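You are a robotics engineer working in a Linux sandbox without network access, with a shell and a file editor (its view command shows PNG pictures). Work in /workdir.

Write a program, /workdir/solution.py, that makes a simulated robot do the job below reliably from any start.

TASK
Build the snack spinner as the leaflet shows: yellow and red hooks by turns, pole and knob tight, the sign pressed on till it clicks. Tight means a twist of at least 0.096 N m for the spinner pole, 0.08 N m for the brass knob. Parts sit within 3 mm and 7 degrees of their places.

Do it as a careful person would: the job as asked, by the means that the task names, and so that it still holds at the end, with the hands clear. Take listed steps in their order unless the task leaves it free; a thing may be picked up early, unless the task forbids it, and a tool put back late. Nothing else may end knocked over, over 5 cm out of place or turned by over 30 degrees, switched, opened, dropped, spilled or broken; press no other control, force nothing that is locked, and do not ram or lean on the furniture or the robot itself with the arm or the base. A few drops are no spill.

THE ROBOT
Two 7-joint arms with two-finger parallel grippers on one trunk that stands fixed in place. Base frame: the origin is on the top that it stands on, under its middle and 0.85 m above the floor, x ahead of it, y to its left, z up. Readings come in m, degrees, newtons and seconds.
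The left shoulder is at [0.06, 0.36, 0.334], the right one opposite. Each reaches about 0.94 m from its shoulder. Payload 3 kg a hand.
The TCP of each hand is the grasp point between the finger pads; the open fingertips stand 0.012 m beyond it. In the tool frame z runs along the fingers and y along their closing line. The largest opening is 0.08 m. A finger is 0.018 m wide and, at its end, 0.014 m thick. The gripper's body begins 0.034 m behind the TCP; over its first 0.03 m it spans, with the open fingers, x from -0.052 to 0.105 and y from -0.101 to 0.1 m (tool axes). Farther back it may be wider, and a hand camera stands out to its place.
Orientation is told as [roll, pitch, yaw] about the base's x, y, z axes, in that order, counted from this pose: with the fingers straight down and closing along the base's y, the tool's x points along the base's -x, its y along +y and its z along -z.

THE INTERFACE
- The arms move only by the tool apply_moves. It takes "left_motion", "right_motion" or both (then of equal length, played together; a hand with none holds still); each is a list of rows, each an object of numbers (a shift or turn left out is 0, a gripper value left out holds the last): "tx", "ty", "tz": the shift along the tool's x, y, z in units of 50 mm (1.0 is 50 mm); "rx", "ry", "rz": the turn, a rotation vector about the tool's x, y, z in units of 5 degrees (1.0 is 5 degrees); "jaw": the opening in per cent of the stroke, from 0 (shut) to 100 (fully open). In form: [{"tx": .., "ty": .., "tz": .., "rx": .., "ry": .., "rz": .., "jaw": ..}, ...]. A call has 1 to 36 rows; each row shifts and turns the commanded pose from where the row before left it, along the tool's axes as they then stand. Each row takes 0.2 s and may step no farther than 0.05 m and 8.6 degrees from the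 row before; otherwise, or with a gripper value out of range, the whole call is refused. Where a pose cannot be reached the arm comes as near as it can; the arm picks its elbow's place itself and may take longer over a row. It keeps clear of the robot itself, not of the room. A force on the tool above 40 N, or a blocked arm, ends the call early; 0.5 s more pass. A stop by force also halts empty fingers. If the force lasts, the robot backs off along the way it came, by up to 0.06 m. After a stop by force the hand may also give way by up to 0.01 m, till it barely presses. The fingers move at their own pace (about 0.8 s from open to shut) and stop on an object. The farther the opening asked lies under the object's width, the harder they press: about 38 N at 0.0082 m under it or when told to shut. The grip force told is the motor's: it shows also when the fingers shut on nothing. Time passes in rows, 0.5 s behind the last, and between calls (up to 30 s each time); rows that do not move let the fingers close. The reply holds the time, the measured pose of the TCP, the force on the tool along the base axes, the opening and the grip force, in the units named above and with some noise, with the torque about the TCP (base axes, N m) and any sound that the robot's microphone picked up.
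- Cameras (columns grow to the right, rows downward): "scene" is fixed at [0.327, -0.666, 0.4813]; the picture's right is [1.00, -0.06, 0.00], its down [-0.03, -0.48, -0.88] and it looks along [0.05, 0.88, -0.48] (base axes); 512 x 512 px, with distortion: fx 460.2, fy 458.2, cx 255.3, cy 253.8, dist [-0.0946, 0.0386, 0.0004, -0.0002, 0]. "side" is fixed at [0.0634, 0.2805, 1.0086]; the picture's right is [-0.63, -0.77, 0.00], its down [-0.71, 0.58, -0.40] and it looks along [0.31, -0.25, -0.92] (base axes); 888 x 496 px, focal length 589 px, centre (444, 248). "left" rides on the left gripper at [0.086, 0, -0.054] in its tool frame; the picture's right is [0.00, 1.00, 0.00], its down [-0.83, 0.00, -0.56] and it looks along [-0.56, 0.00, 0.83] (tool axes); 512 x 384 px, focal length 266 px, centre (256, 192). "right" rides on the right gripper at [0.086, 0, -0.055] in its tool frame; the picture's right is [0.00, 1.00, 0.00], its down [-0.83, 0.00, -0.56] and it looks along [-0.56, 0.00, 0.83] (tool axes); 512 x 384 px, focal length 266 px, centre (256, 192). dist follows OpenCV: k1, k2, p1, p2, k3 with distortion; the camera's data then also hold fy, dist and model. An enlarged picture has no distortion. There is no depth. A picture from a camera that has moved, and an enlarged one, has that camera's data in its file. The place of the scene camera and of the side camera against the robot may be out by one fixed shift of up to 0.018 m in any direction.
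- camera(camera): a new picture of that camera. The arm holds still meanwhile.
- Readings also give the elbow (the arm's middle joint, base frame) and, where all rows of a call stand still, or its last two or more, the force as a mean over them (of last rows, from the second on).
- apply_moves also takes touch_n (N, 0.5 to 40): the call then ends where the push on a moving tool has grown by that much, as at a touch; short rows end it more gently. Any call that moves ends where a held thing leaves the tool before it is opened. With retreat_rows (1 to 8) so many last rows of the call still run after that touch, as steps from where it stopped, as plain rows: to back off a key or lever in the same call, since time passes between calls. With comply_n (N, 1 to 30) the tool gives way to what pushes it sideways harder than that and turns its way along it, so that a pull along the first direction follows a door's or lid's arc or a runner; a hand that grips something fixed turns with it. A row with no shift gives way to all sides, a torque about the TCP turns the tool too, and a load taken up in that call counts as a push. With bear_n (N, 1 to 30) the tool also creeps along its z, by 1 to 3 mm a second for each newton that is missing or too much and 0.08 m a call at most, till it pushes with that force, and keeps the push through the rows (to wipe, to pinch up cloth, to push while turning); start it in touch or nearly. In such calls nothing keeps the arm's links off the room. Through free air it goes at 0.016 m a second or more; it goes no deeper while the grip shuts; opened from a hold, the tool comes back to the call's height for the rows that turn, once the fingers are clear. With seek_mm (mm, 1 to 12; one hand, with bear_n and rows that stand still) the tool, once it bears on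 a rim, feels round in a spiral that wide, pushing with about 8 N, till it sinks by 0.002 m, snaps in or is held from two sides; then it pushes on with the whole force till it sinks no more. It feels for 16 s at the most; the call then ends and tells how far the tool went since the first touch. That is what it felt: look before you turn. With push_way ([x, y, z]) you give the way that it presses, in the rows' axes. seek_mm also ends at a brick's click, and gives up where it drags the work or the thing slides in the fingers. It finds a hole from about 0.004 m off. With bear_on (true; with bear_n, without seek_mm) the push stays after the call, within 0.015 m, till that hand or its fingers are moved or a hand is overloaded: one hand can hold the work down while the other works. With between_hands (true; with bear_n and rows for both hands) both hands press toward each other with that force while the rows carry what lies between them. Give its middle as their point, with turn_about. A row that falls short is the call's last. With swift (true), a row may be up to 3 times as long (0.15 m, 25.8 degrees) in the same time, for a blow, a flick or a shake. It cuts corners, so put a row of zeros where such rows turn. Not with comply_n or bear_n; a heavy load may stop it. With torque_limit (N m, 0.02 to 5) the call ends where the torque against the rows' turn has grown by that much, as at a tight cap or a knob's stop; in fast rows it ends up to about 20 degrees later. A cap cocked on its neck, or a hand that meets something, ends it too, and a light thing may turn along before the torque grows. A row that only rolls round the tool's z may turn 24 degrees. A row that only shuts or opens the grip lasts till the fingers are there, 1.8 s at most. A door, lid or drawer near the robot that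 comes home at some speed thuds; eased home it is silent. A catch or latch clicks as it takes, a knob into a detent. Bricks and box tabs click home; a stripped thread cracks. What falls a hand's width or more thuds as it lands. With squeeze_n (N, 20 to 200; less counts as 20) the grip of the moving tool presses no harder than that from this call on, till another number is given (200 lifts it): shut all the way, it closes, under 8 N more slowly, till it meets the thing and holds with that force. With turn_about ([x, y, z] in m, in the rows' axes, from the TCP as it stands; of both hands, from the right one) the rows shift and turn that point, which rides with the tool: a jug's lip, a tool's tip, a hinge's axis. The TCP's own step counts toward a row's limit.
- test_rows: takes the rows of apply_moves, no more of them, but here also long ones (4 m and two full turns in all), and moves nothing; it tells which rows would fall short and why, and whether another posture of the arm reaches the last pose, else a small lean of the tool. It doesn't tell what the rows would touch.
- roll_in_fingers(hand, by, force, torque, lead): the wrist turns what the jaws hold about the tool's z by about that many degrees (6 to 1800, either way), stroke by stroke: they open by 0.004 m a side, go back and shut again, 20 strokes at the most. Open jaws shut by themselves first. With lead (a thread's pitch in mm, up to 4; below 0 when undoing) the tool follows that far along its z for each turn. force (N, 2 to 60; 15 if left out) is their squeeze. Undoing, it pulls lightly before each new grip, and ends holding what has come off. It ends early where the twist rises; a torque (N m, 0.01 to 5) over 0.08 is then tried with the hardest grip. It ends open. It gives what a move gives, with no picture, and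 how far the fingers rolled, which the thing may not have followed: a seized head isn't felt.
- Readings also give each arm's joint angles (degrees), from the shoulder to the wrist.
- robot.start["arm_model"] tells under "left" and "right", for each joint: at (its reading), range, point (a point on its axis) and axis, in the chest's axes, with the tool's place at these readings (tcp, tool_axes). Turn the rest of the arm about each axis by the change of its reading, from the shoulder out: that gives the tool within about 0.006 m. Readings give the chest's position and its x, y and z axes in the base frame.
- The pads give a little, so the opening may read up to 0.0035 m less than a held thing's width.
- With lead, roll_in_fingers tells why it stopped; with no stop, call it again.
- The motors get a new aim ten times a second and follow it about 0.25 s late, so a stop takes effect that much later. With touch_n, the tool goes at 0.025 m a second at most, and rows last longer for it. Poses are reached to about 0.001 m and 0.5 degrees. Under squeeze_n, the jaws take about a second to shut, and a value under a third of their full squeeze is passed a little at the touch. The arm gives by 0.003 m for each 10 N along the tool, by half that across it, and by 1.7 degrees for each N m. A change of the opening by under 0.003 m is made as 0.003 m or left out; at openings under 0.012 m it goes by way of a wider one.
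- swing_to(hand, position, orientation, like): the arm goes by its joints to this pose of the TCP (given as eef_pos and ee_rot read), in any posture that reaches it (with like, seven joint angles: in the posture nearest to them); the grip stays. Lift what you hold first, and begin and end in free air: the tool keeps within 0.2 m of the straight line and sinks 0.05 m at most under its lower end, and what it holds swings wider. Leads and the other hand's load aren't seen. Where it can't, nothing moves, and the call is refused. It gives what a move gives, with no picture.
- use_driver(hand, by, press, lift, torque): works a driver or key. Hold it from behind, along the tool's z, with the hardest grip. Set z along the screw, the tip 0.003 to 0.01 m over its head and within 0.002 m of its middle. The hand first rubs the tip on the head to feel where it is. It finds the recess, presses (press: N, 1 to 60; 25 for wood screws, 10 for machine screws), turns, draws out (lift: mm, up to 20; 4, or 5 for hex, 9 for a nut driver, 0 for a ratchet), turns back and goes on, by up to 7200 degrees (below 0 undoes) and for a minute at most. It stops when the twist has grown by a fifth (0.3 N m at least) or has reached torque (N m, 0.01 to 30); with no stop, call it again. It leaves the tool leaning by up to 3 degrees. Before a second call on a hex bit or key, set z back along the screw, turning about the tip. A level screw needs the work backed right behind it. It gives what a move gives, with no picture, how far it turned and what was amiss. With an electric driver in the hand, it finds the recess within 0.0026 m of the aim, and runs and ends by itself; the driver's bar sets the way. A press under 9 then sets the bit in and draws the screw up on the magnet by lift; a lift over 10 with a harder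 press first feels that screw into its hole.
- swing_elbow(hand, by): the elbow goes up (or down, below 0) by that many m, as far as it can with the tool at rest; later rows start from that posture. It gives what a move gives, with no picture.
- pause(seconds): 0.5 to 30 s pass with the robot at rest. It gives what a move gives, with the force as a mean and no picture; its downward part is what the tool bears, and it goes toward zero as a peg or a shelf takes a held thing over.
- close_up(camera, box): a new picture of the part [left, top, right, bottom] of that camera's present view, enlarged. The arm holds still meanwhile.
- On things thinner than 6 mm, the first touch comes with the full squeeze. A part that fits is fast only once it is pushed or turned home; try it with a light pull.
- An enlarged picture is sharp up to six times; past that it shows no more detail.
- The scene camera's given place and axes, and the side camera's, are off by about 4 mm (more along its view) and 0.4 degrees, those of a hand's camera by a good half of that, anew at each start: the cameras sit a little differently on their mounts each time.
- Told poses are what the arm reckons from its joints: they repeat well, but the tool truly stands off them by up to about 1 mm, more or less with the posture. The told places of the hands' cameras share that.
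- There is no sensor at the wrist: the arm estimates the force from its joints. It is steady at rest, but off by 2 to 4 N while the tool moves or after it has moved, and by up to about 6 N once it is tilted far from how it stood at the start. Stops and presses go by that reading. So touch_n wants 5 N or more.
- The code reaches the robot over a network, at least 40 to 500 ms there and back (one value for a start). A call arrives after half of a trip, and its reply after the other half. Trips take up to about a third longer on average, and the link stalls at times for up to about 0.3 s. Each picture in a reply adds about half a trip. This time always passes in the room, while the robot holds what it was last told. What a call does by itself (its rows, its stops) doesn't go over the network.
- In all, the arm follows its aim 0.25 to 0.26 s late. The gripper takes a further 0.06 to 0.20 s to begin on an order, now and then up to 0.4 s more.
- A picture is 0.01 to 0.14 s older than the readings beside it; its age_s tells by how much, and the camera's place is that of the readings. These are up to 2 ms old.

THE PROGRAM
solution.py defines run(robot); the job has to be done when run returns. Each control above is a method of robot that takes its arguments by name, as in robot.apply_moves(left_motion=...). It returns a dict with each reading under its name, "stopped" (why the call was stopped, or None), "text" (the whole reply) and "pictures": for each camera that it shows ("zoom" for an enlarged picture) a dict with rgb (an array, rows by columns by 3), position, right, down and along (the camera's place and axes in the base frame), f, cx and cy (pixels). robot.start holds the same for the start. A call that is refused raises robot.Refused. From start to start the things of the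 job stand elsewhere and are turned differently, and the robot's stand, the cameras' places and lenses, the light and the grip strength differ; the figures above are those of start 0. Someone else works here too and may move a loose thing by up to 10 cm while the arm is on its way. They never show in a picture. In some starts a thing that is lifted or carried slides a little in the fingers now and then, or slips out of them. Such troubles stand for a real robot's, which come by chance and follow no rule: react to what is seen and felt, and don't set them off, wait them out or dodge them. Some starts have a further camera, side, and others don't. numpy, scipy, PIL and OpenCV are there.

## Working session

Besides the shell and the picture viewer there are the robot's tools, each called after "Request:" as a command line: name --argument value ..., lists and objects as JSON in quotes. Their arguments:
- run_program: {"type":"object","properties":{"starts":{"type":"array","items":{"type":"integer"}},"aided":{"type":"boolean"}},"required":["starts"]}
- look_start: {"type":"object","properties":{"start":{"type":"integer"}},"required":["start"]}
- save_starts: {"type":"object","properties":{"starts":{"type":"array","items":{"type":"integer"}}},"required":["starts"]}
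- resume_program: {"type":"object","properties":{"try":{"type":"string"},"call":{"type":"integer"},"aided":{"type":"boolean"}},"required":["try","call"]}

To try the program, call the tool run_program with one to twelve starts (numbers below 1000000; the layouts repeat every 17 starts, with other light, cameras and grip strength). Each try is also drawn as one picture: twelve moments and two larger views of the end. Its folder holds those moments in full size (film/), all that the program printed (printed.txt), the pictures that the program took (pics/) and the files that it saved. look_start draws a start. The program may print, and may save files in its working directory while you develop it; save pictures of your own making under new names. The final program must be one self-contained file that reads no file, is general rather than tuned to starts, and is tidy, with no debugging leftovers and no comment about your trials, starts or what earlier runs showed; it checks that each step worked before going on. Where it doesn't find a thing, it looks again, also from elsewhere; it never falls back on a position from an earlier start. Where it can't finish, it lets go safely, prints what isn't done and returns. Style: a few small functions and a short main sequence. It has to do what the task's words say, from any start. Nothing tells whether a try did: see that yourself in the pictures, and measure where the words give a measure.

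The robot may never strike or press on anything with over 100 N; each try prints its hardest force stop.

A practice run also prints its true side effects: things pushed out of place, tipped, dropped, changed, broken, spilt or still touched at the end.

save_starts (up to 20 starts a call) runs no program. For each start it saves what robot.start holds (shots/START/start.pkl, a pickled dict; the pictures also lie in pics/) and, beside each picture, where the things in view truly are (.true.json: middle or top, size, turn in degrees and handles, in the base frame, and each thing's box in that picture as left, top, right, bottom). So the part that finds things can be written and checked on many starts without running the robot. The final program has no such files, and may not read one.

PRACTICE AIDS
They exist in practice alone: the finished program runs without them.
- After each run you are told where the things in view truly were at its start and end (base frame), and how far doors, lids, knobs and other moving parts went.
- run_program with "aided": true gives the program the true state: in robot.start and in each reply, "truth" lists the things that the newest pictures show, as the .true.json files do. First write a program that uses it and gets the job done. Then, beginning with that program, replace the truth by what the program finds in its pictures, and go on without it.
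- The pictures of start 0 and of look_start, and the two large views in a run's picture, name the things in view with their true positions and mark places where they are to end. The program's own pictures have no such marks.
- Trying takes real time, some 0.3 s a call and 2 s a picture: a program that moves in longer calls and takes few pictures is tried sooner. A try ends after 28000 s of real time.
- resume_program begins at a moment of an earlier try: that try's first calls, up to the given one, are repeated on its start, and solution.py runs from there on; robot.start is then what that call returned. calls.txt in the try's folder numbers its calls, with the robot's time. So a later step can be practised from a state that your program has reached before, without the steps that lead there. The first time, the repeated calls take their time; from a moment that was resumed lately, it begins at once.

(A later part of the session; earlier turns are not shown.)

```bash
cd /workdir && cat src/c_view.py src/d_parts.py
```

```text
# ---------------------------------------------------------------- pictures

def told_eye(picture):
    eye = shift(*picture["position"])
    eye[:3, :3] = Rotation.from_matrix(np.transpose([picture[k] for k in ("right", "down", "along")])).as_matrix()
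    return eye


class View:
    """A picture with the camera that took it."""

    def __init__(self, picture, eye, screens):
        self.picture, self.rgb = picture, picture["rgb"]
        self.eye, self.screens, self.blurred = eye, screens, {}
        self.f, self.centre = picture["f"], np.array([picture["cx"], picture["cy"]]) - 0.5
        self.size = np.array(self.rgb.shape[1::-1])

    def project(self, points):
        p = (points - self.eye[:3, 3]) @ self.eye[:3, :3]
        return self.centre + self.f * p[..., :2] / np.maximum(p[..., 2:], 1e-4)

    def trace(self, T, edges):
        """Where the edges of a part at that pose lie in the picture, and their normals there."""
        pixels = self.project(carry(T, edges[:, :3]))
        along = unit(self.project(carry(T, edges[:, :3] + 1e-4 * edges[:, 3:])) - pixels)
        return pixels, along[..., ::-1] * [1, -1]

    def rays(self, pixels):
        flat = (np.asarray(pixels, float) - self.centre) / self.f
        return unit(np.concatenate([flat, np.ones(flat.shape[:-1] + (1,))], -1)) @ self.eye[:3, :3].T

    def at_height(self, pixels, z):
        rays = self.rays(pixels)
        return self.eye[:3, 3] + rays * (z - self.eye[2, 3]) / np.minimum(rays[..., 2:], -1e-3)

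    def sample(self, pixels, blur):
        if blur not in self.blurred:
            self.blurred[blur] = cv2.GaussianBlur(np.sqrt(self.rgb.astype(np.float32) + 8) * 16, (0, 0), blur)
        pixels = pixels.astype(np.float32)
        return cv2.remap(self.blurred[blur], pixels[..., 0], pixels[..., 1], cv2.INTER_LINEAR, borderMode=cv2.BORDER_REPLICATE)

    def coloured(self, hues, saturation=0.3):
        """The pixels with a hue in that range, once the colour cast is taken out."""
        rgb = cv2.GaussianBlur(self.rgb.astype(np.float32), (0, 0), 1) + 4
        hsv = cv2.cvtColor(rgb / np.median(rgb / rgb.mean(-1, keepdims=True), (0, 1)), cv2.COLOR_RGB2HSV)
        return ((hsv[..., 0] - hues[0]) % 360 < hues[1] - hues[0]) & (hsv[..., 1] > saturation)

    def shows(self, points, border=4):
        pixels = self.project(points)
        return ((pixels > border) & (pixels < self.size - border)).all(-1)


def passage(points, eye, solid, growth):
    """Where the ways from the points to the eye enter and leave a solid, as shares of their length."""
    at, half, is_round = solid
    half = half + growth
    p = (points - at[:3, 3]) @ at[:3, :3]
    d = (eye - points) @ at[:3, :3] + 1e-12
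    low, high = np.sort([(-half - p) / d, (half - p) / d], 0)
    enter, leave = np.maximum(low.max(1), 0), np.minimum(high.min(1), 1)
    if is_round:
        a, b = (d[:, :2] ** 2).sum(1), (p[:, :2] * d[:, :2]).sum(1)
        root = np.sqrt(np.maximum(b * b - a * ((p[:, :2] ** 2).sum(1) - half[0] ** 2), 0))
        enter, leave = np.maximum(enter, (-b - root) / a), np.minimum(leave, (-b + root) / a)
    return enter, leave


def hidden(points, eye, solids):
    """Which points lie behind one of the solids, seen from the eye."""
    return np.any([np.less(*passage(points, eye, solid, -0.0001)) for solid in solids] + [np.zeros(len(points), bool)], 0)


def line(a, b, spacing):
    """Points along a straight edge, each followed by the edge's direction."""
    a, b = np.array(a, float), np.array(b, float)
    count = int(norm(b - a) / spacing)
    return np.c_[a + np.outer((np.arange(count) + 0.5) / max(count, 1), b - a), np.tile(unit(b - a), (count, 1))]


def edges_of(solid, eye, spacing):
    """The rims, corners and outline of a solid."""
    at, half, is_round = solid
    if is_round:
        radius, _, height = half
        a = np.linspace(0, 2 * np.pi, int(2 * np.pi * radius / spacing) + 6, endpoint=False)
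        edges = [np.c_[radius * np.cos(a), radius * np.sin(a), z + 0 * a, -np.sin(a), np.cos(a), 0 * a] for z in {-height, height}]
        x, y, _ = carry(inv(at), [eye])[0]
        for side in (-1, 1) if np.hypot(x, y) > radius else ():
            b = np.arctan2(y, x) + side * np.arccos(radius / np.hypot(x, y))
            edges.append(line(*[(radius * np.cos(b), radius * np.sin(b), z) for z in (-height, height)], spacing))
    else:
        corners = sorted(set(itertools.product(*zip(-half, half))))
        edges = [line(a, b, spacing) for a, b in itertools.combinations(corners, 2) if np.count_nonzero(np.subtract(a, b)) == 1]
    edges = np.concatenate(edges)
    return np.c_[carry(at, edges[:, :3]), edges[:, 3:] @ at[:3, :3].T]


class Shape:
    """A part: its solids, and the holes in them."""

    def __init__(self, solids, holes=()):
        self.solids, self.holes = list(solids), list(holes)
        corners = np.concatenate([carry(at, [half, -half]) for at, half, _ in self.solids or self.holes])
        self.low, self.high = corners.min(0), corners.max(0)
        self.middle, self.radius = (self.low + self.high) / 2, (self.high - self.low).max() / 2
        self.points = np.concatenate([edges_of(solid, np.zeros(3), self.radius / 10)[:, :3] for solid in self.solids or self.holes])

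    def extent(self, T):
        """The middle of the part at that pose, and a radius that takes it in with room to spare."""
        return carry(T, [self.middle])[0], self.radius + 0.012

    def moved(self, T):
        return Shape(placed(T, self.solids), placed(T, self.holes))

    def exposed(self, T, view, screens):
        """How well the view can show the part: 1 if all of it is in the picture and little of it behind the screens."""
        points = carry(T, self.points)
        return np.mean(view.shows(points)) * min(1, np.mean(~hidden(points, view.eye[:3, 3], view.screens + screens)) / 0.7)

    def outline(self, T, view, screens=()):
        """Points on the edges that the view shows, each followed by its edge's direction, in the part's frame."""
        eye = carry(inv(T), [view.eye[:3, 3]])[0]
        spacing = max(0.0003, 5 * norm(eye - self.middle) / view.f)
        edges = [edges_of(solid, eye, spacing) for solid in self.solids]
        exits = [edge[:, :3] for edge in edges]
        for hole in self.holes:
            edges.append(edges_of(hole, eye, spacing))
            inside = edges[-1][:, :3]
            exits.append(inside + passage(inside, eye, hole, 0.00001)[1][:, None] * (eye - inside))
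        edges, exits = np.concatenate(edges), np.concatenate(exits)
        covered = hidden(exits, eye, self.solids + placed(inv(T), view.screens + list(screens)))
        return edges[view.shows(carry(T, edges[:, :3])) & ~covered]


def rarity(normals):
    """Weights under which the short ends of a long part count as much as its sides."""
    return np.minimum(1, 25 / ((normals @ normals.T) ** 16).sum(1))


def find_edges(view, pixels, normals, reach):
    """For each pixel the offset along its normal to the likeliest edge, and how clear that edge is (0 to 1)."""
    steps = np.arange(-reach - 2, reach + 3) * 1.0
    along = normals[:, ::-1] * [1, -1]
    spots = pixels[:, None] + steps[:, None] * normals[:, None]
    profiles = [view.sample(spots + s * along[:, None], 0.9 if reach < 8 else 1.4) for s in (-2, 0, 2)]
    slope = norm(sum(profile[:, 2:] - profile[:, :-2] for profile in profiles), axis=-1) / 6
    askew = norm(profiles[2] - profiles[0], axis=-1)[:, 2:-2] / 4
    left, middle, right = slope[:, :-2], slope[:, 1:-1], slope[:, 2:]
    clear = middle ** 2 / (middle ** 2 + (1.5 * askew) ** 2 + 2.5 ** 2) * (middle >= left) * (middle >= right)
    best = (clear * middle ** 0.25 * np.exp(-(steps[2:-2] / reach) ** 2)).argmax(1)
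    pick = np.arange(len(best)), best
    offset = steps[2:-2][best] + 0.5 * (left - right)[pick] / np.minimum((left - 2 * middle + right)[pick], -1e-6)
    return offset, clear[pick]


def fit(shape, T, views, play, screens=(), prior=None):
    """Refine a part's pose until its edges lie on those in the views.

    play holds how far the part may be from its prior pose: along (m) and about (degrees) its own x, y and z.
    The result is the pose and the share of the edges that were found there.
    """
    prior = T if prior is None else prior
    weight = 1 / np.maximum(np.r_[play[:3], np.radians(play[3:])], 1e-7) ** 2
    quality = 0.0
    for reach in (8, 5, 3, 2, 2):
        slopes, gaps, clears, shares = [], [], [], []
        for view in views:
            edges = shape.outline(T, view, screens)
            if len(edges) == 0:
                continue
            pixels, normals = view.trace(T, edges)
            offset, clear = find_edges(view, pixels, normals, reach)
            nudged = view.project(carry(T @ NUDGES, edges[:, :3]))
            slopes.append(((nudged - pixels) * normals).sum(-1).T / 1e-6)
            gaps.append(offset)
            clears.append(clear)
            shares.append(rarity(normals))
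        if sum(map(len, gaps)) < 15:
            return T, 0.0
        slopes, gaps, clears, shares = map(np.concatenate, (slopes, gaps, clears, shares))
        away = inv(prior) @ T
        away, step = np.r_[away[:3, 3], rotvec_of(away)], np.zeros(6)
        for scale in reach * np.array([1, 0.6, 0.4, 0.3]):
            trust = 0.3 * shares * clears / (1 + ((gaps - slopes @ step) / scale) ** 2) ** 2
            step = np.linalg.solve(slopes.T * trust @ slopes + np.diag(weight), slopes.T * trust @ gaps - weight * away)
        T = T @ pose(step[:3], step[3:])
        quality = (clears * np.exp(-(gaps - slopes @ step) ** 2 / 3)) @ shares / (shares.sum() + 10)
    return T, quality


NUDGES = np.array([pose(v[:3], v[3:]) for v in np.eye(6) * 1e-6])


def grid(reach, step):
    """Shifts up to that far along x, y and z."""
    axes = [np.arange(-round(r / s), round(r / s) + 1) * s for r, s in np.broadcast(reach, step)]
    return np.array([shift(*p) for p in itertools.product(*axes)])


def support(shape, T, views, poses, blur, screens=()):
    """For each of the poses, all near T, how much contrast there is along the part's edges."""
    score = np.zeros(len(poses))
    for view in views:
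        edges = shape.outline(T, view, screens)
        if len(edges):
            shares = np.cumsum(rarity(view.trace(T, edges)[1]))
            pixels, normals = view.trace(poses, edges[np.unique(np.searchsorted(shares, np.linspace(0, shares[-1], 80)))])
            across, along = (norm(view.sample(pixels + blur * way, blur) - view.sample(pixels - blur * way, blur), axis=-1)
                             for way in (normals, normals[..., ::-1] * [1, -1]))
            score += (across ** 2 / (across ** 2 + (2 * along) ** 2 + 10 ** 2)).sum(1) / (pixels.shape[1] + 5)
    return score


def likeliest(poses, scores, count, marks, apart):
    """The best few of the poses, such that some of the marks lie that far apart between any two."""
    poses, best = poses[np.argsort(-scores)[:3000]], []
    while len(poses) and len(best) < count:
        best.append(poses[0])
        poses = poses[norm(carry(poses, marks) - carry(poses[0], marks), axis=-1).max(1) > apart]
    return best


def fits(shape, guesses, views, moves, play, screens=()):
    """Fit the part from the first guess and from the likeliest of the poses that moves() gives round each guess."""
    poses = [moves(T) for T in guesses]
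    scores = [support(shape, T, views, near, 4, screens) for T, near in zip(guesses, poses)]
    pixel = norm(views[0].eye[:3, 3] - carry(guesses[0], [shape.middle])) / views[0].f
    starts = likeliest(np.concatenate(poses), np.concatenate(scores), 6, [shape.low, shape.high], 12 * pixel)
    return [fit(shape, T, views, play, screens) for T in guesses[:1] + starts]


def best_fit(shape, guess, views, poses, play, screens=()):
    """The pose near the guess that fits best, and its quality."""
    def merit(found):
        away = inv(guess) @ found[0]
        return found[1] - 0.03 * np.log1p((np.r_[away[:3, 3], np.degrees(rotvec_of(away))] / play) ** 2).sum()

    return max(fits(shape, [guess], views, lambda _: poses, play, screens), key=merit)


# ---------------------------------------------------------------- the parts

FOOT = Shape([rod(84.8, 0, 8.5), rod(4, 22, 33.8), rod(3, 33.8, 36)])
DOME = [rod(84.8, 0, 10.5), rod(81.5, 0, 13.3), rod(73, 0, 15.3), rod(60, 0, 22)]  # the foot as the fingers meet it
POLE = Shape([rod(12.6, 0, 22.5), rod(8, 22.5, 145), rod(13.9, 145, 150), rod(5, 150, 182), rod(3, 182, 191.5)])
RING = Shape([rod(13, 0.6, 7.4), rod(12.4, 0, 8)], [rod(5.5, 0, 8)])
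HUB = Shape([rod(29, 0, 22)], [rod(5.45, 0, 22)] + [bar((15, 23), (-4, 4), (22, 22), turn(Z, a)) for a in range(0, 360, 60)])
KNOB = Shape([rod(12.6, 0, 28.8), rod(3.2, 28.8, 39.4), rod(2.2, 39.4, 40.4)], [rod(3, 0, 0), rod(12.65, 13.6, 13.6)])
HOOK = Shape([bar((-3.6, 46), (-3.7, 3.7), (0, 15.7)), bar((-3.7, 3.7), (-3.7, 3.7), (-12.6, 0)), bar((-2.6, 2.6), (-2.6, 2.6), (-15, -14.5)),
              rod(1.6, 46, 94, shift(z=0.008) @ turn(Y, 90)), rod(1.6, 0, 14.1, shift(0.094, 0, 0.008) @ turn(Y, 45))])
SIGN = Shape([bar((-44, 44), (-2.95, 2.95), (14.5, 64)), rod(7.5, 0, 14.5)])
PEGS = [(30, -45), (90, 0), (0, 25), (-80, 35), (-80, -35)]
PART_BOARD = Shape([bar((-125, 125), (-75, 75), (0, 10))] + [rod(3.5, 10, 21, shift(x * MM, y * MM)) for x, y in PEGS])
HOOK_BOARD = Shape([bar((-30, 140), (-125, 125), (-21, 0))])
LEAFLET = Shape([bar((0, 0), (-210, 210), (0, 297), turn(Y, 28))])

RED, YELLOW, GREEN, TEAL = (-12, 12), (30, 55), (120, 155), (160, 195)
ALL_ROUND = np.arange(0, 360, 15)


def lying(level, yaws=(0,), tilt=0, axis=Y):
    """Ways to lie on the table: tilted about an axis, turned by the yaws, with the main solid's middle that many mm up."""
    return [shift(z=level * MM) @ turn(Z, yaw) @ turn(axis, tilt) for yaw in yaws]


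def grips(height, tilts, x=0.0):
    """Tool poses from above with the fingertips that many mm over the part's base, each with its cost."""
    return [(shift(x * MM, 0, height * MM + 0.008 * np.cos(a) + 0.009 * abs(np.sin(a))) @ DOWN @ turn(Y, tilt) @ shift(z=-0.004), abs(tilt) / 40)
            for tilt, a in zip(tilts, np.radians(tilts))]


class Part:
    """A thing on the table. Its frame has z up as it sits on the spinner, and its origin at its base."""

    def __init__(self, name, shape, rests, hues=None, width=0.0, holds=(), spins=(0,), depth=0.0):
        self.name, self.shape, self.hues = name, shape, hues
        self.mark = shape.solids[0][0][:3, 3]  # the middle of its main solid
        self.rests = [T @ shift(*-self.mark) for T in rests]  # the ways it may lie
        self.width, self.holds = width * MM, holds  # where the fingers take it
        self.spins = turn(Z, spins)  # the turns that leave it the same to the fingers
        self.depth = depth * MM  # how far it goes down from its first touch to its seat
        tilt = np.degrees(0.003 / shape.radius)
        self.play = np.array([0.005, 0.005, 0.005, tilt, tilt, tilt] if holds else [0.005, 0.005, 0.0005, 0.02, 0.02, tilt])
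        self.base, self.place = None, None  # what it sits on, if it moves with that, and its pose there

    @property
    def pose(self):
        if self.base is None:
            return self.place
        return None if self.base.pose is None else self.base.pose @ self.place

    @pose.setter
    def pose(self, T):
        self.place = T if self.base is None else inv(self.base.pose) @ T

    @property
    def solids(self):
        return [] if self.pose is None else placed(self.pose, self.shape.solids)
```

```bash
cd /workdir && cat src/d2_find.py src/z_dbg.py main.py mk.sh
```

```text
FINE, COARSE = range(0, 360, 4), range(0, 360, 45)
KNOB_HOLDS = [(shift(z=z) @ DOWN @ turn(Y, side * tilt) @ shift(z=-back), abs(tilt - 60) / 60 + 300 * (back - 0.006)) for side in (1, -1)
              for tilt, z, back in ((0, 0.012, 0.006), (45, 0.016, 0.006), (60, 0.016, 0.006), (75, 0.016, 0.006), (90, 0.016, 0.006), (90, 0.013, 0.009))]
HOOK_HOLDS = [(shift(0.017) @ turn(Z, side) @ hold, cost) for side in (0, 180) for hold, cost in grips(2.5, [0, 15, -15, 30, -30])]
HUB_RESTS = [T @ turn(Z, a) for T in lying(19) + lying(19, COARSE, 17) for a in (0, 15, 30, 45)]


class Cell:
    """The robot and what it knows of the things around it."""

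    def __init__(self, robot):
        self.robot, self.readings, self.sounds = robot, dict(robot.start), []
        self.arms = [Arm(self, "right"), Arm(self, "left")]
        self.leaflet = Part("leaflet", LEAFLET, lying(131, range(-21, 22, 3)))
        self.part_board = Part("part board", PART_BOARD, [])
        self.hook_board = Part("hook board", HOOK_BOARD, [])
        self.foot = Part("spinner foot", FOOT, lying(4.25))
        self.pole = Part("spinner pole", POLE, lying(19), None, 10, grips(153, [0]), ALL_ROUND, 9.5)
        self.ring = Part("bearing ring", RING, lying(9) + lying(10, COARSE, 30), None, 26, grips(1.5, [0, 15, -15, 30, 45]), ALL_ROUND, 42)
        self.hub = Part("hub", HUB, HUB_RESTS, GREEN, 58, grips(4, [0, 15, -15, 30]), ALL_ROUND, 34)
        self.knob = Part("brass knob", KNOB, lying(19, range(0, 360, 8), 90) + lying(20), YELLOW, 26, KNOB_HOLDS, ALL_ROUND, 5)
        self.sign = Part("sign", SIGN, lying(47, range(0, 180, 6)), TEAL, 6, grips(42, [0, 15, -15]), [0, 180], 11)
        self.hooks = [Part(f"{colour} hook", HOOK, lying(29, FINE), hues, 7.8, HOOK_HOLDS, [0], 15)
                      for colour, hues in (("yellow", YELLOW), ("red", RED)) for _ in range(3)]
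        self.parts = [self.foot, self.hub, self.sign, self.knob, *self.hooks, self.pole, self.ring, self.part_board, self.hook_board]
        self.room = []  # what stands round the work
        self.unseen = UNSEEN  # avoided until it has been looked at

    def is_held(self, part):
        return any(arm.held is part for arm in self.arms)

    def loose(self, parts):
        """Those of the parts that are neither on the spinner nor in a hand."""
        return [part for part in parts if part.base is not self.foot and not self.is_held(part)]

    def spinner(self, but=None):
        """The foot and all that is on it, as one part."""
        shapes = [FOOT] + [part.shape.moved(part.place) for part in self.parts if part.base is self.foot and part is not but]
        whole = Part("spinner", Shape([s for shape in shapes for s in shape.solids], [h for shape in shapes for h in shape.holes]), [])
        whole.pose = self.foot.pose
        return whole

    def screens(self, but=()):
        return [solid for part in self.parts if part not in but for solid in part.solids]

    def obstacles(self, but=()):
        dome = [] if self.foot.pose is None else placed(self.foot.pose, DOME)
        return LIMITS + self.unseen + self.room + dome + self.screens(but)


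# The table, the wall behind it, the height that the arms keep under, and the robot's mast with its foot.
LIMITS = [box((-1, 1), (-2, 2), (-1, 0)), box((0.68, 1), (-2, 2), (0, 2)), box((0.12, 1), (-2, 2), (0.9, 2)),
          box((-0.4, 0.02), (-0.03, 0.03), (0, 1)), box((-0.3, 0.05), (-0.05, 0.05), (0, 0.12))]
UNSEEN = [box((0.15, 1), (-1, 1), (0, 0.3)), box((0.19, 1), (0.52, 1), (0, 2))]  # the room over the table, and beside it


# ---------------------------------------------------------------- finding things

# Places for a hand's camera: x, y, z, the way that it faces and how far it looks up from straight down.
LOOKOUTS = [(0.3, -0.1, 0.48, 0, 8), (0.3, 0.3, 0.48, 0, 8), (0.2, 0.05, 0.58, 0, 30), (0.5, -0.1, 0.48, 180, 20),
            (0.35, 0.2, 0.48, -90, 20), (0.33, -0.3, 0.48, 90, 20), (0.2, 0.15, 0.58, 0, 30), (0.2, -0.15, 0.48, 0, 0)]


def scan(part, view, screens):
    """The likeliest poses of the part on the table, judged from a whole picture."""
    step = max(0.0025, part.shape.solids[0][1].max() / 18)
    spots = np.stack(np.meshgrid(np.arange(0.05, 0.66, step), np.arange(-0.45, 0.65, step), [0.025]), -1).reshape(-1, 3)
    spots = spots[view.shows(spots)]
    spots = spots[~hidden(spots, view.eye[:3, 3], view.screens + screens)] * [1, 1, 0]
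    tint, bare = view.coloured(part.hues) if part.hues else None, View(view.picture, view.eye, [])
    poses, scores = [np.zeros((0, 4, 4))], [[]]
    for rest in part.rests:
        likely = spots[view.shows(spots[:, None] + carry(rest, [part.shape.low, part.shape.high, part.mark])).all(1)]
        if part.hues:
            columns, rows = view.project(likely + carry(rest, [part.mark])).round().astype(int).T
            likely = likely[tint[rows, columns]]
        tiles = np.floor(likely / (40 * step)) @ (1, 100, 0)
        for tile in np.unique(tiles):
            poses.append(rest + np.pad(likely[tiles == tile, :, None], ((0, 0), (0, 1), (3, 0))))
            scores.append(support(part.shape, poses[-1].mean(0), [bare], poses[-1], 0.6 + 200 * step))
    return likeliest(np.concatenate(poses), np.concatenate(scores), 14, [part.mark], min(0.03, part.shape.radius))


def overlap(part, T, view):
    """How well the part at that pose covers a patch of its colour, from 0 to 1."""
    tint, eye = view.coloured(part.hues)[::3, ::3], view.eye[:3, 3]
    pixels = 3 * np.stack(np.indices(tint.shape)[::-1], -1).reshape(-1, 2)
    inside = hidden(eye + 2 * view.rays(pixels), eye, placed(T, part.shape.solids)).reshape(tint.shape)
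    near = cv2.dilate(inside.astype(np.uint8), np.ones((21, 21))) > 0
    return (tint & inside).sum() / (1 + (inside | tint & near).sum())


def recognise(part, guess, view, screens):
    """Try all the ways that the part may lie near the guess; give the best merit and its pose."""
    spot = shift(*carry(guess, [part.mark])[0, :2])
    step = 4 * norm(view.eye[:3, 3] - spot[:3, 3]) / view.f
    moves = grid((5 * step, 5 * step, 0), step)
    found = fits(part.shape, [guess] + [spot @ rest for rest in part.rests], [view], lambda T: moves @ T, part.play, screens)
    return max(((quality * part.shape.exposed(T, view, screens) ** 2 * (0.4 + overlap(part, T, view) if part.hues else 1), T)
                for T, quality in found), key=lambda f: f[0])


def look_for(cell, arm, view, wanted):
    """Zoom in on the likely places for these parts, which look alike, and give a pose to those that are found."""
    part, screens, found = wanted[0], cell.room + cell.screens(), []
    taken = [twin.pose for twin in cell.parts if twin.name == part.name and twin.pose is not None]

    def best(least):
        poses = np.array(taken + [T for merit, T in found if merit > least]).reshape(-1, 4, 4)
        merits = np.array([9] * len(taken) + [merit for merit, _ in found if merit > least])
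        return likeliest(poses, merits, len(taken + wanted), [part.mark], 0.015)[len(taken):]

    for guess in scan(part, view, cell.room):
        zoom = arm.picture(*part.shape.extent(guess))
        found.append(recognise(part, guess, zoom, screens))
        if found[-1][0] > 0.3: keep("%s %.2f" % (part.name, found[-1][0]), [zoom], part.shape, found[-1][1])
        if len(best(0.5)) == len(wanted):
            break
    debug("  look", part.name, np.array([m for m, _ in found]), *[np.r_[carry(T, [part.shape.middle])[0] * 1000, angle_between(T[:3, 2], np.eye(3)[2])].round() for T in best(0.35)])
    for twin, T in zip(wanted, best(0.35)):
        twin.pose = T


def survey(cell, parts, lookouts=LOOKOUTS):
    """Look over the table from one place after the other until these parts are found; give the arm that looked last."""
    for part in parts:
        part.base = part.place = None
    for x, y, z, yaw, pitch in lookouts:
        arm = cell.arms[y > 0.1]
        arm.other.park()
        if not arm.held:
            arm.jaws(0)
        try:
            arm.go([[shift(x, y, z) @ turn(Z, yaw) @ DOWN @ turn(Y, -pitch) @ turn(Z, 90) @ inv(CAMERA)]])
        except Trouble:
            continue
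        view = arm.picture()
        for _, twins in itertools.groupby([part for part in parts if part.pose is None], lambda part: part.name):
            look_for(cell, arm, view, list(twins))
        if all(part.pose is not None for part in parts):
            return arm
    raise Trouble("not found: " + ", ".join(part.name for part in parts if part.pose is None))


def bottles_in(view):
    """The space taken by the green bottles on the right, as a list of solids."""
    count, labels, stats, _ = cv2.connectedComponentsWithStats(view.coloured((70, 170), 0.15).astype(np.uint8))
    glass = np.isin(labels, [k for k in range(1, count) if stats[k, cv2.CC_STAT_AREA] > 0.012 * labels.size])
    y = view.at_height(np.argwhere(glass)[:, ::-1], 0)[:, Y]
    return [box((0.2, 1), (-1, np.percentile(y[y < -0.1], 99.9)), (0, 0.28))] if (y < -0.1).any() else []


def find_parts(cell):
    """Find the loose parts, and by the sign on its peg their board."""
    parts = cell.loose([cell.hub, cell.sign, cell.knob, cell.pole, cell.ring])
    if parts:
        survey(cell, parts)
    if cell.sign in parts and cell.sign.pose[Z, Z] > 0.98:
        boards = shift(*cell.sign.pose[:2, 3]) @ turn(Z, heading(cell.sign.pose[:3, X]) + np.array([90, -90])) @ shift(PEGS[1][X] * -MM)
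        near = cell.pole if cell.part_board.pose is None else cell.part_board
        cell.part_board.pose = min(boards, key=lambda T: norm((T - near.pose)[:2, 3]))


def find_hooks(cell):
    """Find the loose hooks, and by them their board."""
    hooks = cell.loose(cell.hooks)
    if hooks:
        survey(cell, hooks, LOOKOUTS[1:] + LOOKOUTS[:1])
        x, y, _ = np.median([hook.pose[:3, 3] for hook in hooks], 0)
        cell.hook_board.pose = shift(x, y, 0.021) @ turn(Z, heading(sum(hook.pose[:3, X] for hook in hooks)))
    for hook in hooks:
        hook.base, hook.pose = cell.hook_board, hook.pose


def look_round(cell):
    """Set up the cameras, then find the parts and what stands round them."""
    for arm in cell.arms:
        arm.move(shift(*np.minimum(0, (0.5, 0.36, 9) - arm.tool[:3, 3])) @ arm.tool)
        if not arm.calibrate():
            arm.park()
            if not arm.calibrate():
                raise Trouble(f"the {arm.name} camera does not show its fingers")
    arm = survey(cell, [cell.leaflet], LOOKOUTS[2:] + LOOKOUTS[:2])
    cell.room = bottles_in(arm.picture()) + [box((-0.003, 0.2), (-0.215, 0.215), (0, 0.3), cell.leaflet.pose @ turn(Y, 28))]
    survey(cell, [cell.foot])
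    find_parts(cell)
    find_hooks(cell)
    cell.room.append(box((0.19, 1), (cell.hook_board.pose[Y, 3] + 0.118, 1), (0, 2)))  # the rack beside the table
    cell.unseen = []
    debug("room", [(at[:3, 3] + half * [0, s, 0]).round(3) for (at, half, _), s in zip(cell.room, (1, 0, -1))])


import pickle
LOG = []
def debug(*a):
    with open('log.txt', 'a') as f: _print(*[np.round(x, 2) if isinstance(x, (np.ndarray, float)) else x for x in a], file=f)
_print = print
def print(*a, **k):
    _print(*a, **k); debug('!!', *a)
np.set_printoptions(suppress=True, linewidth=200)
def keep(tag, views, shape, T):
    for v in views:
        im = v.rgb[:, :, ::-1].copy()
        p = shape.outline(T, v)[:, :3]
        for u in v.project(carry(T, p)): cv2.circle(im, tuple(int(x * 16) for x in u), 12, (255, 0, 255), -1, cv2.LINE_AA, 4)
        cv2.putText(im, '%d %s' % (len(LOG), tag), (3, 14), 0, 0.5, (0, 255, 255), 1)
        cv2.imwrite('k%03d.jpg' % len(LOG), im); LOG.append(0)
def say(A,tag):
    r=A.cell.readings; t=r['text']
    debug('  '+tag,'t=%.0f'%r['time_s'],(A.tool[:3,3]*1000).round(1),'F',A.read('ft_force').round(1),'w',A.read('width')*1000,'g',A.read('grip_force'),'|',str(r['stopped'])[:70],'|',' '.join(l for l in t.split('\n') if not l.startswith(('left_','right_','time_s','chest','right joints','left joints','stopped in row')))[:200])
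def truths(c,cam='scene'):
    return {t['name']:t for t in c.robot.camera(camera=cam).get('truth',[])}

class Counted:
    def __init__(s, robot, n=0): s.__dict__.update(r=robot, n=n)
    def __getattr__(s, k):
        v = getattr(s.r, k)
        if k in ('start', 'Refused'): return v
        def f(*a, **kw):
            out = v(*a, **kw); s.__dict__['n'] += 1
            return out
        return f
def save_state(c, step):
    ps = c.parts + [c.leaflet]
    st = dict(step=step, n=c.robot.n, readings=c.readings, poses=[(p.base and ps.index(p.base), p.place) for p in ps],
              arms=[{k: (ps.index(v) if isinstance(v, Part) else v) for k, v in a.__dict__.items() if k not in ('cell', 'robot')} for a in c.arms],
              extra={k: v for k, v in c.__dict__.items() if k not in ('robot', 'readings', 'arms', 'parts', 'hooks') and not isinstance(v, Part)})
    pickle.dump(st, open('ck%d.pkl' % step, 'wb')); debug('== checkpoint', step, 'call', c.robot.n, 't', c.readings['time_s'])
def load_state(robot, path):
    st = pickle.load(open(path, 'rb'))
    class S: start = dict(st['readings'], pictures=dict(left=None, right=None))
    c = Cell(S); c.robot = Counted(robot, st['n']); ps = c.parts + [c.leaflet]
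    for p, (b, T) in zip(ps, st['poses']): p.base, p.place = None if b is None else ps[b], T
    for a, d in zip(c.arms, st['arms']):
        a.__dict__.update(d); a.robot = c.robot; a.held = None if a.held is None else ps[a.held]
    c.__dict__.update(st['extra'])
    return c, st['step']


def run(robot):
    if RESUME:
        cell, first = load_state(robot, RESUME)
    else:
        cell, first = Cell(Counted(robot)), 0
        look_round(cell)
    try:
        for k, step in enumerate(plan(cell)):
            if first <= k < LAST:
                save_state(cell, k)
                persist(cell, *step)
        save_state(cell, min(k + 1, LAST))
        print("DONE")
    except Trouble as trouble:
        print("FAILED", trouble)
    withdraw(cell)
# usage: sh mk.sh [checkpoint|-] [last step] [extra files]
cd /workdir; R=${1:--}; L=${2:-99}; [ $# -gt 1 ] && shift 2 || shift $#
cat src/a_geom.py src/b_arm.py src/c_view.py src/d_parts.py src/d2_find.py src/e_job.py src/z_dbg.py main.py "$@" > solution.py
if [ "$R" = - ]; then echo "RESUME, LAST = None, $L" >> solution.py; else echo "RESUME, LAST = '/workdir/$R', $L" >> solution.py; fi
python3 -m pyflakes solution.py 2>/dev/null
```

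```bash
cd /workdir && cat src/e_job.py
```

```text
# ---------------------------------------------------------------- handling

GIVE = 0.0003  # how far the arm gives for each newton
OPEN_BY = 0.014  # how much wider than a part the fingers open
FEEL_ROUND = sorted(grid((0.0026, 0.0013, 0), 0.0013)[:, :2, 3], key=lambda p: norm(p * [1, 2.1]))  # along and across the camera's view
STROKE = turn(Z, [-30, -60, -90, -120])
TIGHT, TWIST_NOISE = 0.096, 0.06  # in N m: the twist wanted, and the scatter of one reading of it
STANDING = (0.003, 0.003, 0.0005, 0.4, 0.4, 5)  # the play of a part that stands level on something


def above(T, height):
    return shift(z=height) @ T


def differ(a, b, distance, degrees):
    change = inv(a) @ b
    return norm(change[:3, 3]) > distance or np.degrees(norm(rotvec_of(change))) > degrees


def locate(part, views, guesses, screens, reach, yaws=(0,)):
    """Find the part anew near one of the guesses, each a pose with its play. A level stand is preferred."""
    found = [(*best_fit(part.shape, T, views, (grid(reach, 0.001)[:, None] @ T @ turn(Z, yaws)).reshape(-1, 4, 4), play, screens), play)
             for T, play in guesses]
    T, quality, _ = max(found, key=lambda f: f[1] + 0.07 * (f[2] is STANDING))
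    D = inv(part.pose) @ T; debug("  locate", part.name, np.array([f[1] for f in found]), T[:3, 3] * 1000, D[:3, 3] * 1000, np.degrees(rotvec_of(D)).round(1)); keep("%s %.2f" % (part.name, quality), views, part.shape, T)
    if quality < 0.22:
        part.base = part.place = None
        raise Trouble(f"the {part.name} is not where it was")
    part.pose = T


def locate_spinner(cell, views, but=None, yaw=30, reach=0.008):
    spinner = cell.spinner(but)
    if not cell.hub.base or but is cell.hub:
        yaw = 0.001
    try:
        locate(spinner, views, [(spinner.pose, (0.003, 0.003, 0.0007, 0.1, 0.1, yaw))], but.solids if but else [], (reach, reach, 0), np.arange(-yaw, yaw, 3))
    finally:
        cell.foot.pose = spinner.pose


def levelled(part):
    return shift(*carry(part.pose, [part.mark])[0]) @ turn(Z, heading(part.pose[:3, X])) @ shift(*-part.mark)


def rested(cell, part, T, eye=(0.3, 0.1, 9)):
    """That pose of the part, drawn along the line of sight until it just stands on the table or a board."""
    points = carry(T, [point for point in part.shape.points if point[Z] > -0.0001])  # without a hook's peg
    ground = np.zeros(len(points))
    for at, half, _ in (board.solids[0] for board in (cell.part_board, cell.hook_board)):
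        ground[(abs(carry(inv(at), points)) < half - 0.004)[:, :2].all(1)] = at[Z, 3] + half[Z]
    sunk, sight = (ground - points[:, Z]).max(), eye - T[:3, 3]
    return shift(*sight / sight[Z] * sunk) @ T if sunk > -0.006 else T


def likely_pose(cell, part):
    """The part's pose, with a slight tilt and a small error of height taken out."""
    return rested(cell, part, levelled(part) if part.pose[Z, Z] > 0.98 else part.pose)


def look_closely(cell, part, views, reach):
    """Find the part anew, standing level or as it was thought to lie."""
    guesses = [] if part.base else [(part.pose, part.play)]
    if part.pose[Z, Z] > 0.7:
        guesses.append((rested(cell, part, levelled(part)), STANDING))
    locate(part, views, guesses, cell.screens([part]), (reach, reach, 0), np.arange(-10, 11) if len(part.spins) < 3 else (0,))
    part.pose = rested(cell, part, part.pose, views[-1].eye[:3, 3])


def fingers_round(part):
    return finger_balls(part.width) + finger_balls(part.width + OPEN_BY)


def least_cost(options):
    return options[0][0] if options else 99


def way_down(cell, part, seat):
    """Places for the part over its seat: well clear of the spinner, just clear of it, near the rim, and home."""
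    clear = cell.spinner().shape.high[Z] - seat[Z, 3] - part.shape.low[Z] + 0.012
    return [shift(z=z) for z in (clear + 0.03, clear, part.depth + 0.008, 0)]


def grip_options(cell, part, holds, seats=(), then=()):
    """Ways to take the part, make these moves with it and set it on one of the seats, as (cost, arm, hold, posture)."""
    def seat_cost(arm, hold):
        ways = [[cell.foot.pose @ seat @ T @ hold for T in stops] for seat in seats]
        return least_cost(arm.choose(ways, None, fingers_round(part), solids, True, 1)) if ways else 0

    moving = [part] + [hook for hook in cell.hooks if len(then) and part in cell.hooks and hook.base is part.base]
    at, solids, options = likely_pose(cell, part), cell.obstacles(moving), []
    stops = way_down(cell, part, seats[0]) if seats else []
    for arm in [arm for arm in cell.arms if not arm.held]:
        holds_costs = [(hold, cost + seat_cost(arm, hold)) for hold, cost in holds]
        tries = [(spin @ hold, cost) for hold, cost in holds_costs for spin in part.spins]
        ways = [[above(at @ hold, 0.05), at @ hold] + [at @ T @ hold for T in then] for hold, _ in tries]
        costs = [cost + 6 * abs(way[1][Z, Y]) + 0.5 * (arm.name == "left") for way, (_, cost) in zip(ways, tries)]
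        options += [(cost, arm, tries[i][0], q) for cost, i, q in arm.choose(ways, costs, fingers_round(part), solids, True)]
    return sorted(options, key=lambda option: option[0])


def hover(cell, part, *plan):
    """Bring a hand over the part, in the best way for what is planned with it."""
    for cost, arm, hold, q in grip_options(cell, part, *plan)[:6]:
        arm.other.park()
        arm.jaws(part.width + OPEN_BY)
        if arm.swing(q):
            debug("grip", part.name, arm.name, cost, "tilt", angle_between((part.pose @ hold)[:3, 2], -np.eye(3)[2]), q.round(), "t", cell.readings["time_s"])
            return arm, hold
    raise Trouble(f"no hand can take the {part.name}")


def reach_for(cell, part, holds, seats=(), then=()):
    """Put the open fingers of a hand round the part."""
    for _ in range(3):
        planned = part.pose = likely_pose(cell, part)
        arm, hold = hover(cell, part, holds, seats, then)
        middle, radius = part.shape.extent(planned)
        views = [arm.picture(middle, max(radius, 0.05))]
        look_closely(cell, part, views, 0.01)
        if not differ(planned, part.pose, 0.005, 6):
            break
    arm.settle(above(part.pose @ hold, 0.025))
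    look_closely(cell, part, views + [arm.picture((part.pose @ hold @ (0, 0, 0.008, 1))[:3], part.width / 2 + 0.022)], 0.002)
    if arm.feel(part.pose @ hold) > 0.002:
        raise Trouble(f"something is in the way at the {part.name}")
    return arm, hold


def take(cell, part, seats):
    """Pick the part up."""
    arm, hold = reach_for(cell, part, part.holds, seats)
    width = arm.jaws(0); say(arm, "shut")
    if abs(width - part.width) > 0.003:
        arm.jaws(part.width + OPEN_BY)
        raise Trouble(f"the fingers missed the {part.name}")
    if part.base is cell.hook_board:  # a hook that is wedged askew in its hole would lift the board
        part.place = part.place @ turn(Z, np.clip(-heading(part.place[:3, X]), -4, 4)); debug("  square", np.degrees(rotvec_of(inv(arm.tool) @ part.pose @ hold)))
        arm.move(part.pose @ hold)
    arm.held, arm.grip, arm.source = part, inv(hold), part.pose
    part.base = part.place = None
    arm.move(above(arm.tool, 0.02), 0.005)
    arm.move(above(arm.tool, 0.03))
    return arm


def measure_grip(arm):
    """Find how the held part really lies in the fingers."""
    T, shape = arm.tool @ arm.grip, arm.held.shape.moved(arm.grip)
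    views = [arm.picture(*arm.held.shape.extent(T), with_load=False), arm.picture(T[:3, 3], 0.025, with_load=False)]
    pitches = np.arange(-12, 12, np.degrees(0.0006 / shape.radius))
    slides = (grid((0.007, 0, 0.009), 0.001)[:, None] @ turn(Y, pitches)).reshape(-1, 4, 4)
    firm = fit(shape, arm.tool, views, (0.0003, 0.0003, 0.0005, 0.5, 0.8, 1))
    slid = best_fit(shape, arm.tool, views, arm.tool @ slides, (0.002, 0.0003, 0.003, 0.5, 3, 1))
    tool, quality = slid if slid[1] > firm[1] + 0.1 else firm
    D = inv(arm.tool) @ tool; debug("  held", arm.held.name, quality, "%.2f/%.2f" % (firm[1], slid[1]), D[:3, 3] * 1000, np.degrees(rotvec_of(D)).round(1)); keep("held %.2f" % quality, views, shape, tool)
    if quality < 0.2:
        raise Trouble(f"the {arm.held.name} does not show between the fingers")
    arm.grip = inv(arm.tool) @ tool @ arm.grip


def lookouts(cell, arm, seat):
    """Two places for the held part, high and low, from which the camera sees past it to the seat."""
    part, spinner = arm.held, cell.spinner()
    across = np.cross(arm.grip[Y, :3], (0, 0, 1))

    def seen(aside):
        edges = spinner.shape.outline(spinner.pose, arm.view_from(spinner.pose @ seat @ aside @ inv(arm.grip)))
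        return np.exp(-norm(edges[:, :3] - above(seat, part.depth)[:3, 3], axis=1) / 0.03).sum()

    return [max((shift(*across * s) @ T for s in np.arange(-0.075, 0.08, 0.025)), key=seen) for T in way_down(cell, part, seat)[:2]]


def line_up(cell, arm, seats, then):
    """Bring the held part just over one of the seats, looking at both on the way; tell which seat it is."""
    def tool(T):
        return cell.foot.pose @ T @ inv(arm.grip)

    part, views = arm.held, []
    straight = way_down(cell, part, seats[0])
    plans = [(seat, first + straight[1:]) for first in (lookouts(cell, arm, seats[0]), straight[:2]) for seat in seats]
    ways = [[tool(seat @ T) for T in [*stops, *then]] for seat, stops in plans]
    seat, stops = plans[arm.go(ways, np.repeat([0, 5], len(seats)), fingers=fingers_round(part))]
    debug("  at", arm.joints.round(), stops[0][:3, 3] * 1000, stops[1][:3, 3] * 1000, "t", cell.readings["time_s"])
    for k, T in enumerate(stops[:4]):
        if k in (0, 3):
            measure_grip(arm)
        arm.move(tool(seat @ T))
        views.append(arm.picture(above(cell.foot.pose @ seat, part.depth)[:3, 3], 0.04))
        if k in (1, 3):
            locate_spinner(cell, views)
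    return seat


def lower(arm, seat):
    """Steer the held part down until it meets something; tell how high over the seat that is."""
    free, depth, log = arm.push, arm.held.depth, []
    while True:
        x, y, height = (arm.tool @ arm.grip - seat)[:3, 3]; log.append((x * 1000, y * 1000, height * 1000, arm.push - free))
        if arm.push - free > 7 or height < -0.005:
            break
        steer = -0.8 * (height > depth - 0.001)
        arm.move(shift(steer * x, steer * y, -0.003 if 0.004 < height < depth - 0.004 else -0.0015) @ arm.tool)
    debug("   ", " ".join("%.1f,%.1f,%.1f(%.0f)" % tuple(e) for e in log[4:-2:3] + log[-2:]))
    arm.move(above(arm.tool, (arm.push - free) * GIVE)); say(arm, "down")
    return height


def bring(cell, part, seats, then=()):
    """Set the part on one of the seats, which are given in the foot's frame. The fingers stay shut on it."""
    arm = next((arm for arm in cell.arms if arm.held is part), None) or take(cell, part, seats)
    seat = line_up(cell, arm, seats, then)
    across = arm.tool[:3, Y] * [1, 1, 0]
    for a, b in FEEL_ROUND:
        aim = shift(*a * np.cross(across, (0, 0, 1)) + b * across) @ cell.foot.pose @ seat
        if part.depth < 0.006:  # too shallow to judge by sight, so feel first how high the rim is
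            aim = above(aim, lower(arm, shift(*0.005 * across) @ aim) - part.depth)
            arm.move(above(arm.tool, 0.007))
        if lower(arm, aim) < max(0.55 * part.depth, part.depth - 0.01):
            arm.held, part.base, part.place = None, cell.foot, seat.copy()
            return arm
        arm.move(above(arm.tool, 0.005))
        measure_grip(arm)
    raise Trouble(f"the {part.name} does not go on to the spinner")


def let_go(arm):
    arm.held = None
    arm.jaws(min(arm.read("width"), 0.06) + OPEN_BY)
    arm.move(above(arm.tool, 0.05), 0.015)


def check_seat(cell, arm, part):
    """Look whether the part sits where it should."""
    seat, (middle, radius) = part.place, part.shape.extent(part.pose)
    views = [arm.picture(middle, radius + 0.02), arm.picture(part.pose[:3, 3], 0.035)]
    locate_spinner(cell, views, part)
    locate(part, views, [(part.pose, (0.001, 0.001, 0.01, 0.7, 0.7, 5))], cell.screens([part]), (0.001, 0.001, part.depth))
    away, sight = (part.pose - cell.foot.pose @ seat)[:3, 3], unit((part.pose - views[0].eye)[:3, 3])
    if norm(np.cross(away, sight)) > 0.002 and max(norm(away[:2]), away[Z]) > 0.003:
        raise Trouble(f"the {part.name} is not seated")
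    part.place[:3, 3] = seat[:3, 3]


def stroke(arm, part, hold, degrees, lead, squeeze, **options):
    """Turn the part by that much, open the fingers and turn back; tell the twist that was on them."""
    arm.settle(shift(*(part.pose @ hold)[:3, 3]) @ turn(Z, heading(-arm.tool[:3, X])) @ DOWN)
    arm.jaws(0, squeeze)
    arm.roll(degrees, lead, **options)
    loaded = arm.read("torque")[Z]
    arm.jaws(part.width + 0.008)
    twist = loaded - arm.read("torque")[Z]
    arm.roll(-degrees)
    return twist


def screw(arm, part, hold, lead, level, squeeze):
    """Run the part down its thread to that level, then tighten it until the fingers slip on it with enough twist.

    The last strokes are short and press on the part, so that the foot neither turns nor wanders.
    """
    while part.place[Z, 3] > level + lead / 20:
        stroke(arm, part, hold, 120, lead, 20)
        part.place[Z, 3] -= lead / 3
    part.place[Z, 3], twists = level, []
    for k in range(30):
        twists.append(stroke(arm, part, hold, 24, lead, squeeze + 2 * max(0, k - 6), bear_n=12))
        if any(np.mean(twists[-n:]) > TIGHT + 2.5 * TWIST_NOISE / n ** 0.5 for n in range(4, k + 2)):
            debug("  twists", np.array(twists), arm.cell.sounds)
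            return let_go(arm)
    debug("  twists", np.array(twists), arm.cell.sounds)
    raise Trouble(f"the {part.name} does not get tight")


def guide(cell, hooks, moves):
    """Straddle one of the hooks with the fingers and lead it, with what it sits in, through these moves."""
    def then(hook):
        return inv(hook.pose) @ moves[[len(moves) // 2, -1]] @ hook.pose

    hook = min(hooks, key=lambda hook: least_cost(grip_options(cell, hook, hook.holds, then=then(hook))))
    place = hook.place
    arm, _ = reach_for(cell, hook, hook.holds, then=then(hook))
    arm.jaws(hook.width + 0.004)
    arm.follow(moves @ arm.tool); say(arm, "guided")
    hook.base.pose, hook.place = moves[-1] @ hook.base.pose, place
    let_go(arm)
    return arm


# ---------------------------------------------------------------- the steps

def seats_at(height, yaws=ALL_ROUND):
    return list(turn(Z, yaws) @ shift(z=height * MM))


def fit_pole(cell, pole):
    """Set the pole on the foot's stud, start its thread before letting go, and screw it down."""
    if pole.base:
        arm, _ = reach_for(cell, pole, pole.holds, then=STROKE)
    else:
        arm = bring(cell, pole, seats_at(26.5), STROKE)
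        arm.follow([pole.pose @ turn(Z, -a) @ shift(z=-a / 360 * 0.0015) @ inv(pole.pose) @ arm.tool for a in range(8, 121, 8)])
        arm.jaws(pole.width + 0.008)
        arm.roll(-120)
        pole.place[Z, 3] -= 0.0005
    screw(arm, pole, pole.holds[0][0], lead=0.0015, level=0.022, squeeze=60)
    pole.place = shift(z=0.022)
    check_seat(cell, arm, pole)


def put_on(cell, part, seats):
    arm = bring(cell, part, seats)
    let_go(arm)
    check_seat(cell, arm, part)


def fit_knob(cell, knob):
    if not knob.base:
        let_go(bring(cell, knob, seats_at(210)))
    arm, hold = reach_for(cell, knob, grips(2, [0]), then=STROKE)
    screw(arm, knob, hold, lead=0.001, level=0.204, squeeze=20)
    knob.place = shift(z=0.204)
    check_seat(cell, arm, knob)


def slide_board(cell, board):
    """Where the nearest hook is too close to the robot for a hand, slide its board a little away."""
    hook, home, costs = min(cell.hooks, key=lambda hook: hook.pose[X, 3]), board.pose, {}
    for distance in (0, 0.01, 0.02, 0.03):
        board.pose = shift(distance) @ home
        costs[distance] = least_cost(grip_options(cell, hook, hook.holds)) + 40 * distance + 2 * (distance > 0)
    board.pose, distance = home, min(costs, key=costs.get); debug("slide", np.array(list(costs.values())))
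    if distance:
        guide(cell, cell.hooks, np.array([shift(x) for x in np.linspace(0, distance + 0.008, 11)[1:]]))


def hole(cell, k):
    return cell.hub.place @ turn(Z, 60 * k) @ shift(0.019, 0, 0.022) @ turn(Y, 1.5)  # a hook droops a little


def free_holes(cell, hook):
    """The holes that keep the colours by turns."""
    hung = {round(heading(carry(inv(cell.hub.place), [h.place[:3, 3]])[0]) / 60) % 6: h for h in cell.hooks if h.base is cell.foot and h is not hook}
    return [k for k in range(6) if k not in hung and all((k - j) % 2 == (h.name != hook.name) for j, h in hung.items())]


def turn_hub(cell, hook, seats):
    """Turn the hub, by a hook that hangs on it, until one of the seats is where a hand can put this hook in."""
    hung, home, costs = [h for h in cell.hooks if h.base is cell.foot], cell.foot.pose, {}
    for steps in range(-6, 7) if hung else [0]:
        cell.foot.pose = home @ turn(Z, 30 * steps)
        costs[steps] = least_cost(grip_options(cell, hook, hook.holds, seats)) + 0.3 * abs(steps) + 1.2 * (steps != 0)
    cell.foot.pose, steps = home, min(costs, key=costs.get); debug("hub", np.array(list(costs.values())), steps)
    while steps:
        n = np.clip(steps, -2, 2)
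        guide(cell, hung, cell.foot.pose @ turn(Z, np.linspace(0, 30 * n, 13)[1:]) @ inv(cell.foot.pose))
        steps -= n


def hang(cell, hook):
    seats = [hole(cell, k) for k in free_holes(cell, hook)]
    if hook in cell.loose(cell.hooks):
        turn_hub(cell, hook, seats)
    put_on(cell, hook, seats)


def press_sign(cell, sign):
    cell.sounds = []
    arm = bring(cell, sign, seats_at(233.5, heading(cell.hub.place[:3, X]) + np.arange(0, 360, 60)))
    for force in (10, 15, 20, 25, 30):
        if "snap" not in cell.sounds:
            arm.rows([{}] * 5, bear_n=force); say(arm, "bear %d" % force)
    let_go(arm)
    if "snap" not in cell.sounds:
        raise Trouble("the sign did not click")
    check_seat(cell, arm, sign)


def clear_hands(cell):
    for arm in cell.arms:
        if arm.tool[Z, 3] < 0.33:
            if arm.held:
                arm.move(above(arm.tool, 0.05), 0.015)
            else:
                let_go(arm)


def recover(cell):
    """Get the hands clear and, if anything has been lost from sight, look round again."""
    clear_hands(cell)
    if any(part.place is None and not cell.is_held(part) for part in cell.parts):
        foot_lost = cell.foot.pose is None
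        cell.unseen = UNSEEN[:1]
        if foot_lost:
            arm = survey(cell, [cell.foot])
            locate_spinner(cell, [arm.picture(above(cell.foot.pose, 0.12)[:3, 3], 0.14)], yaw=180, reach=0.004)
        find_parts(cell)
        find_hooks(cell)
        cell.unseen = []


def put_back(cell, arm):
    """Set the held part down where it was taken."""
    place = arm.source @ inv(arm.grip)
    arm.go([[above(place, 0.05)]])
    arm.feel(above(place, -0.002))
    let_go(arm)


def withdraw(cell):
    """End with both hands empty and clear of the work."""
    clear_hands(cell)
    for arm in cell.arms:
        if arm.held:
            put_back(cell, arm)
        arm.park()


def persist(cell, step, part, *details):
    """Carry out a step, and try again where it goes wrong."""
    for attempt in range(5):
        try:
            if attempt:
                recover(cell)
            return step(cell, part, *details)
        except Trouble as trouble:
            print(f"{part.name}: {trouble}")
    raise Trouble(f"gave up at the {part.name}")


def plan(cell):
    return [(fit_pole, cell.pole), (put_on, cell.ring, seats_at(172)), (put_on, cell.hub, seats_at(180)), (fit_knob, cell.knob),
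            (slide_board, cell.hook_board), (lambda cell, _: find_hooks(cell), cell.hook_board), *[(hang, hook) for hook in cell.hooks], (press_sign, cell.sign)]
```

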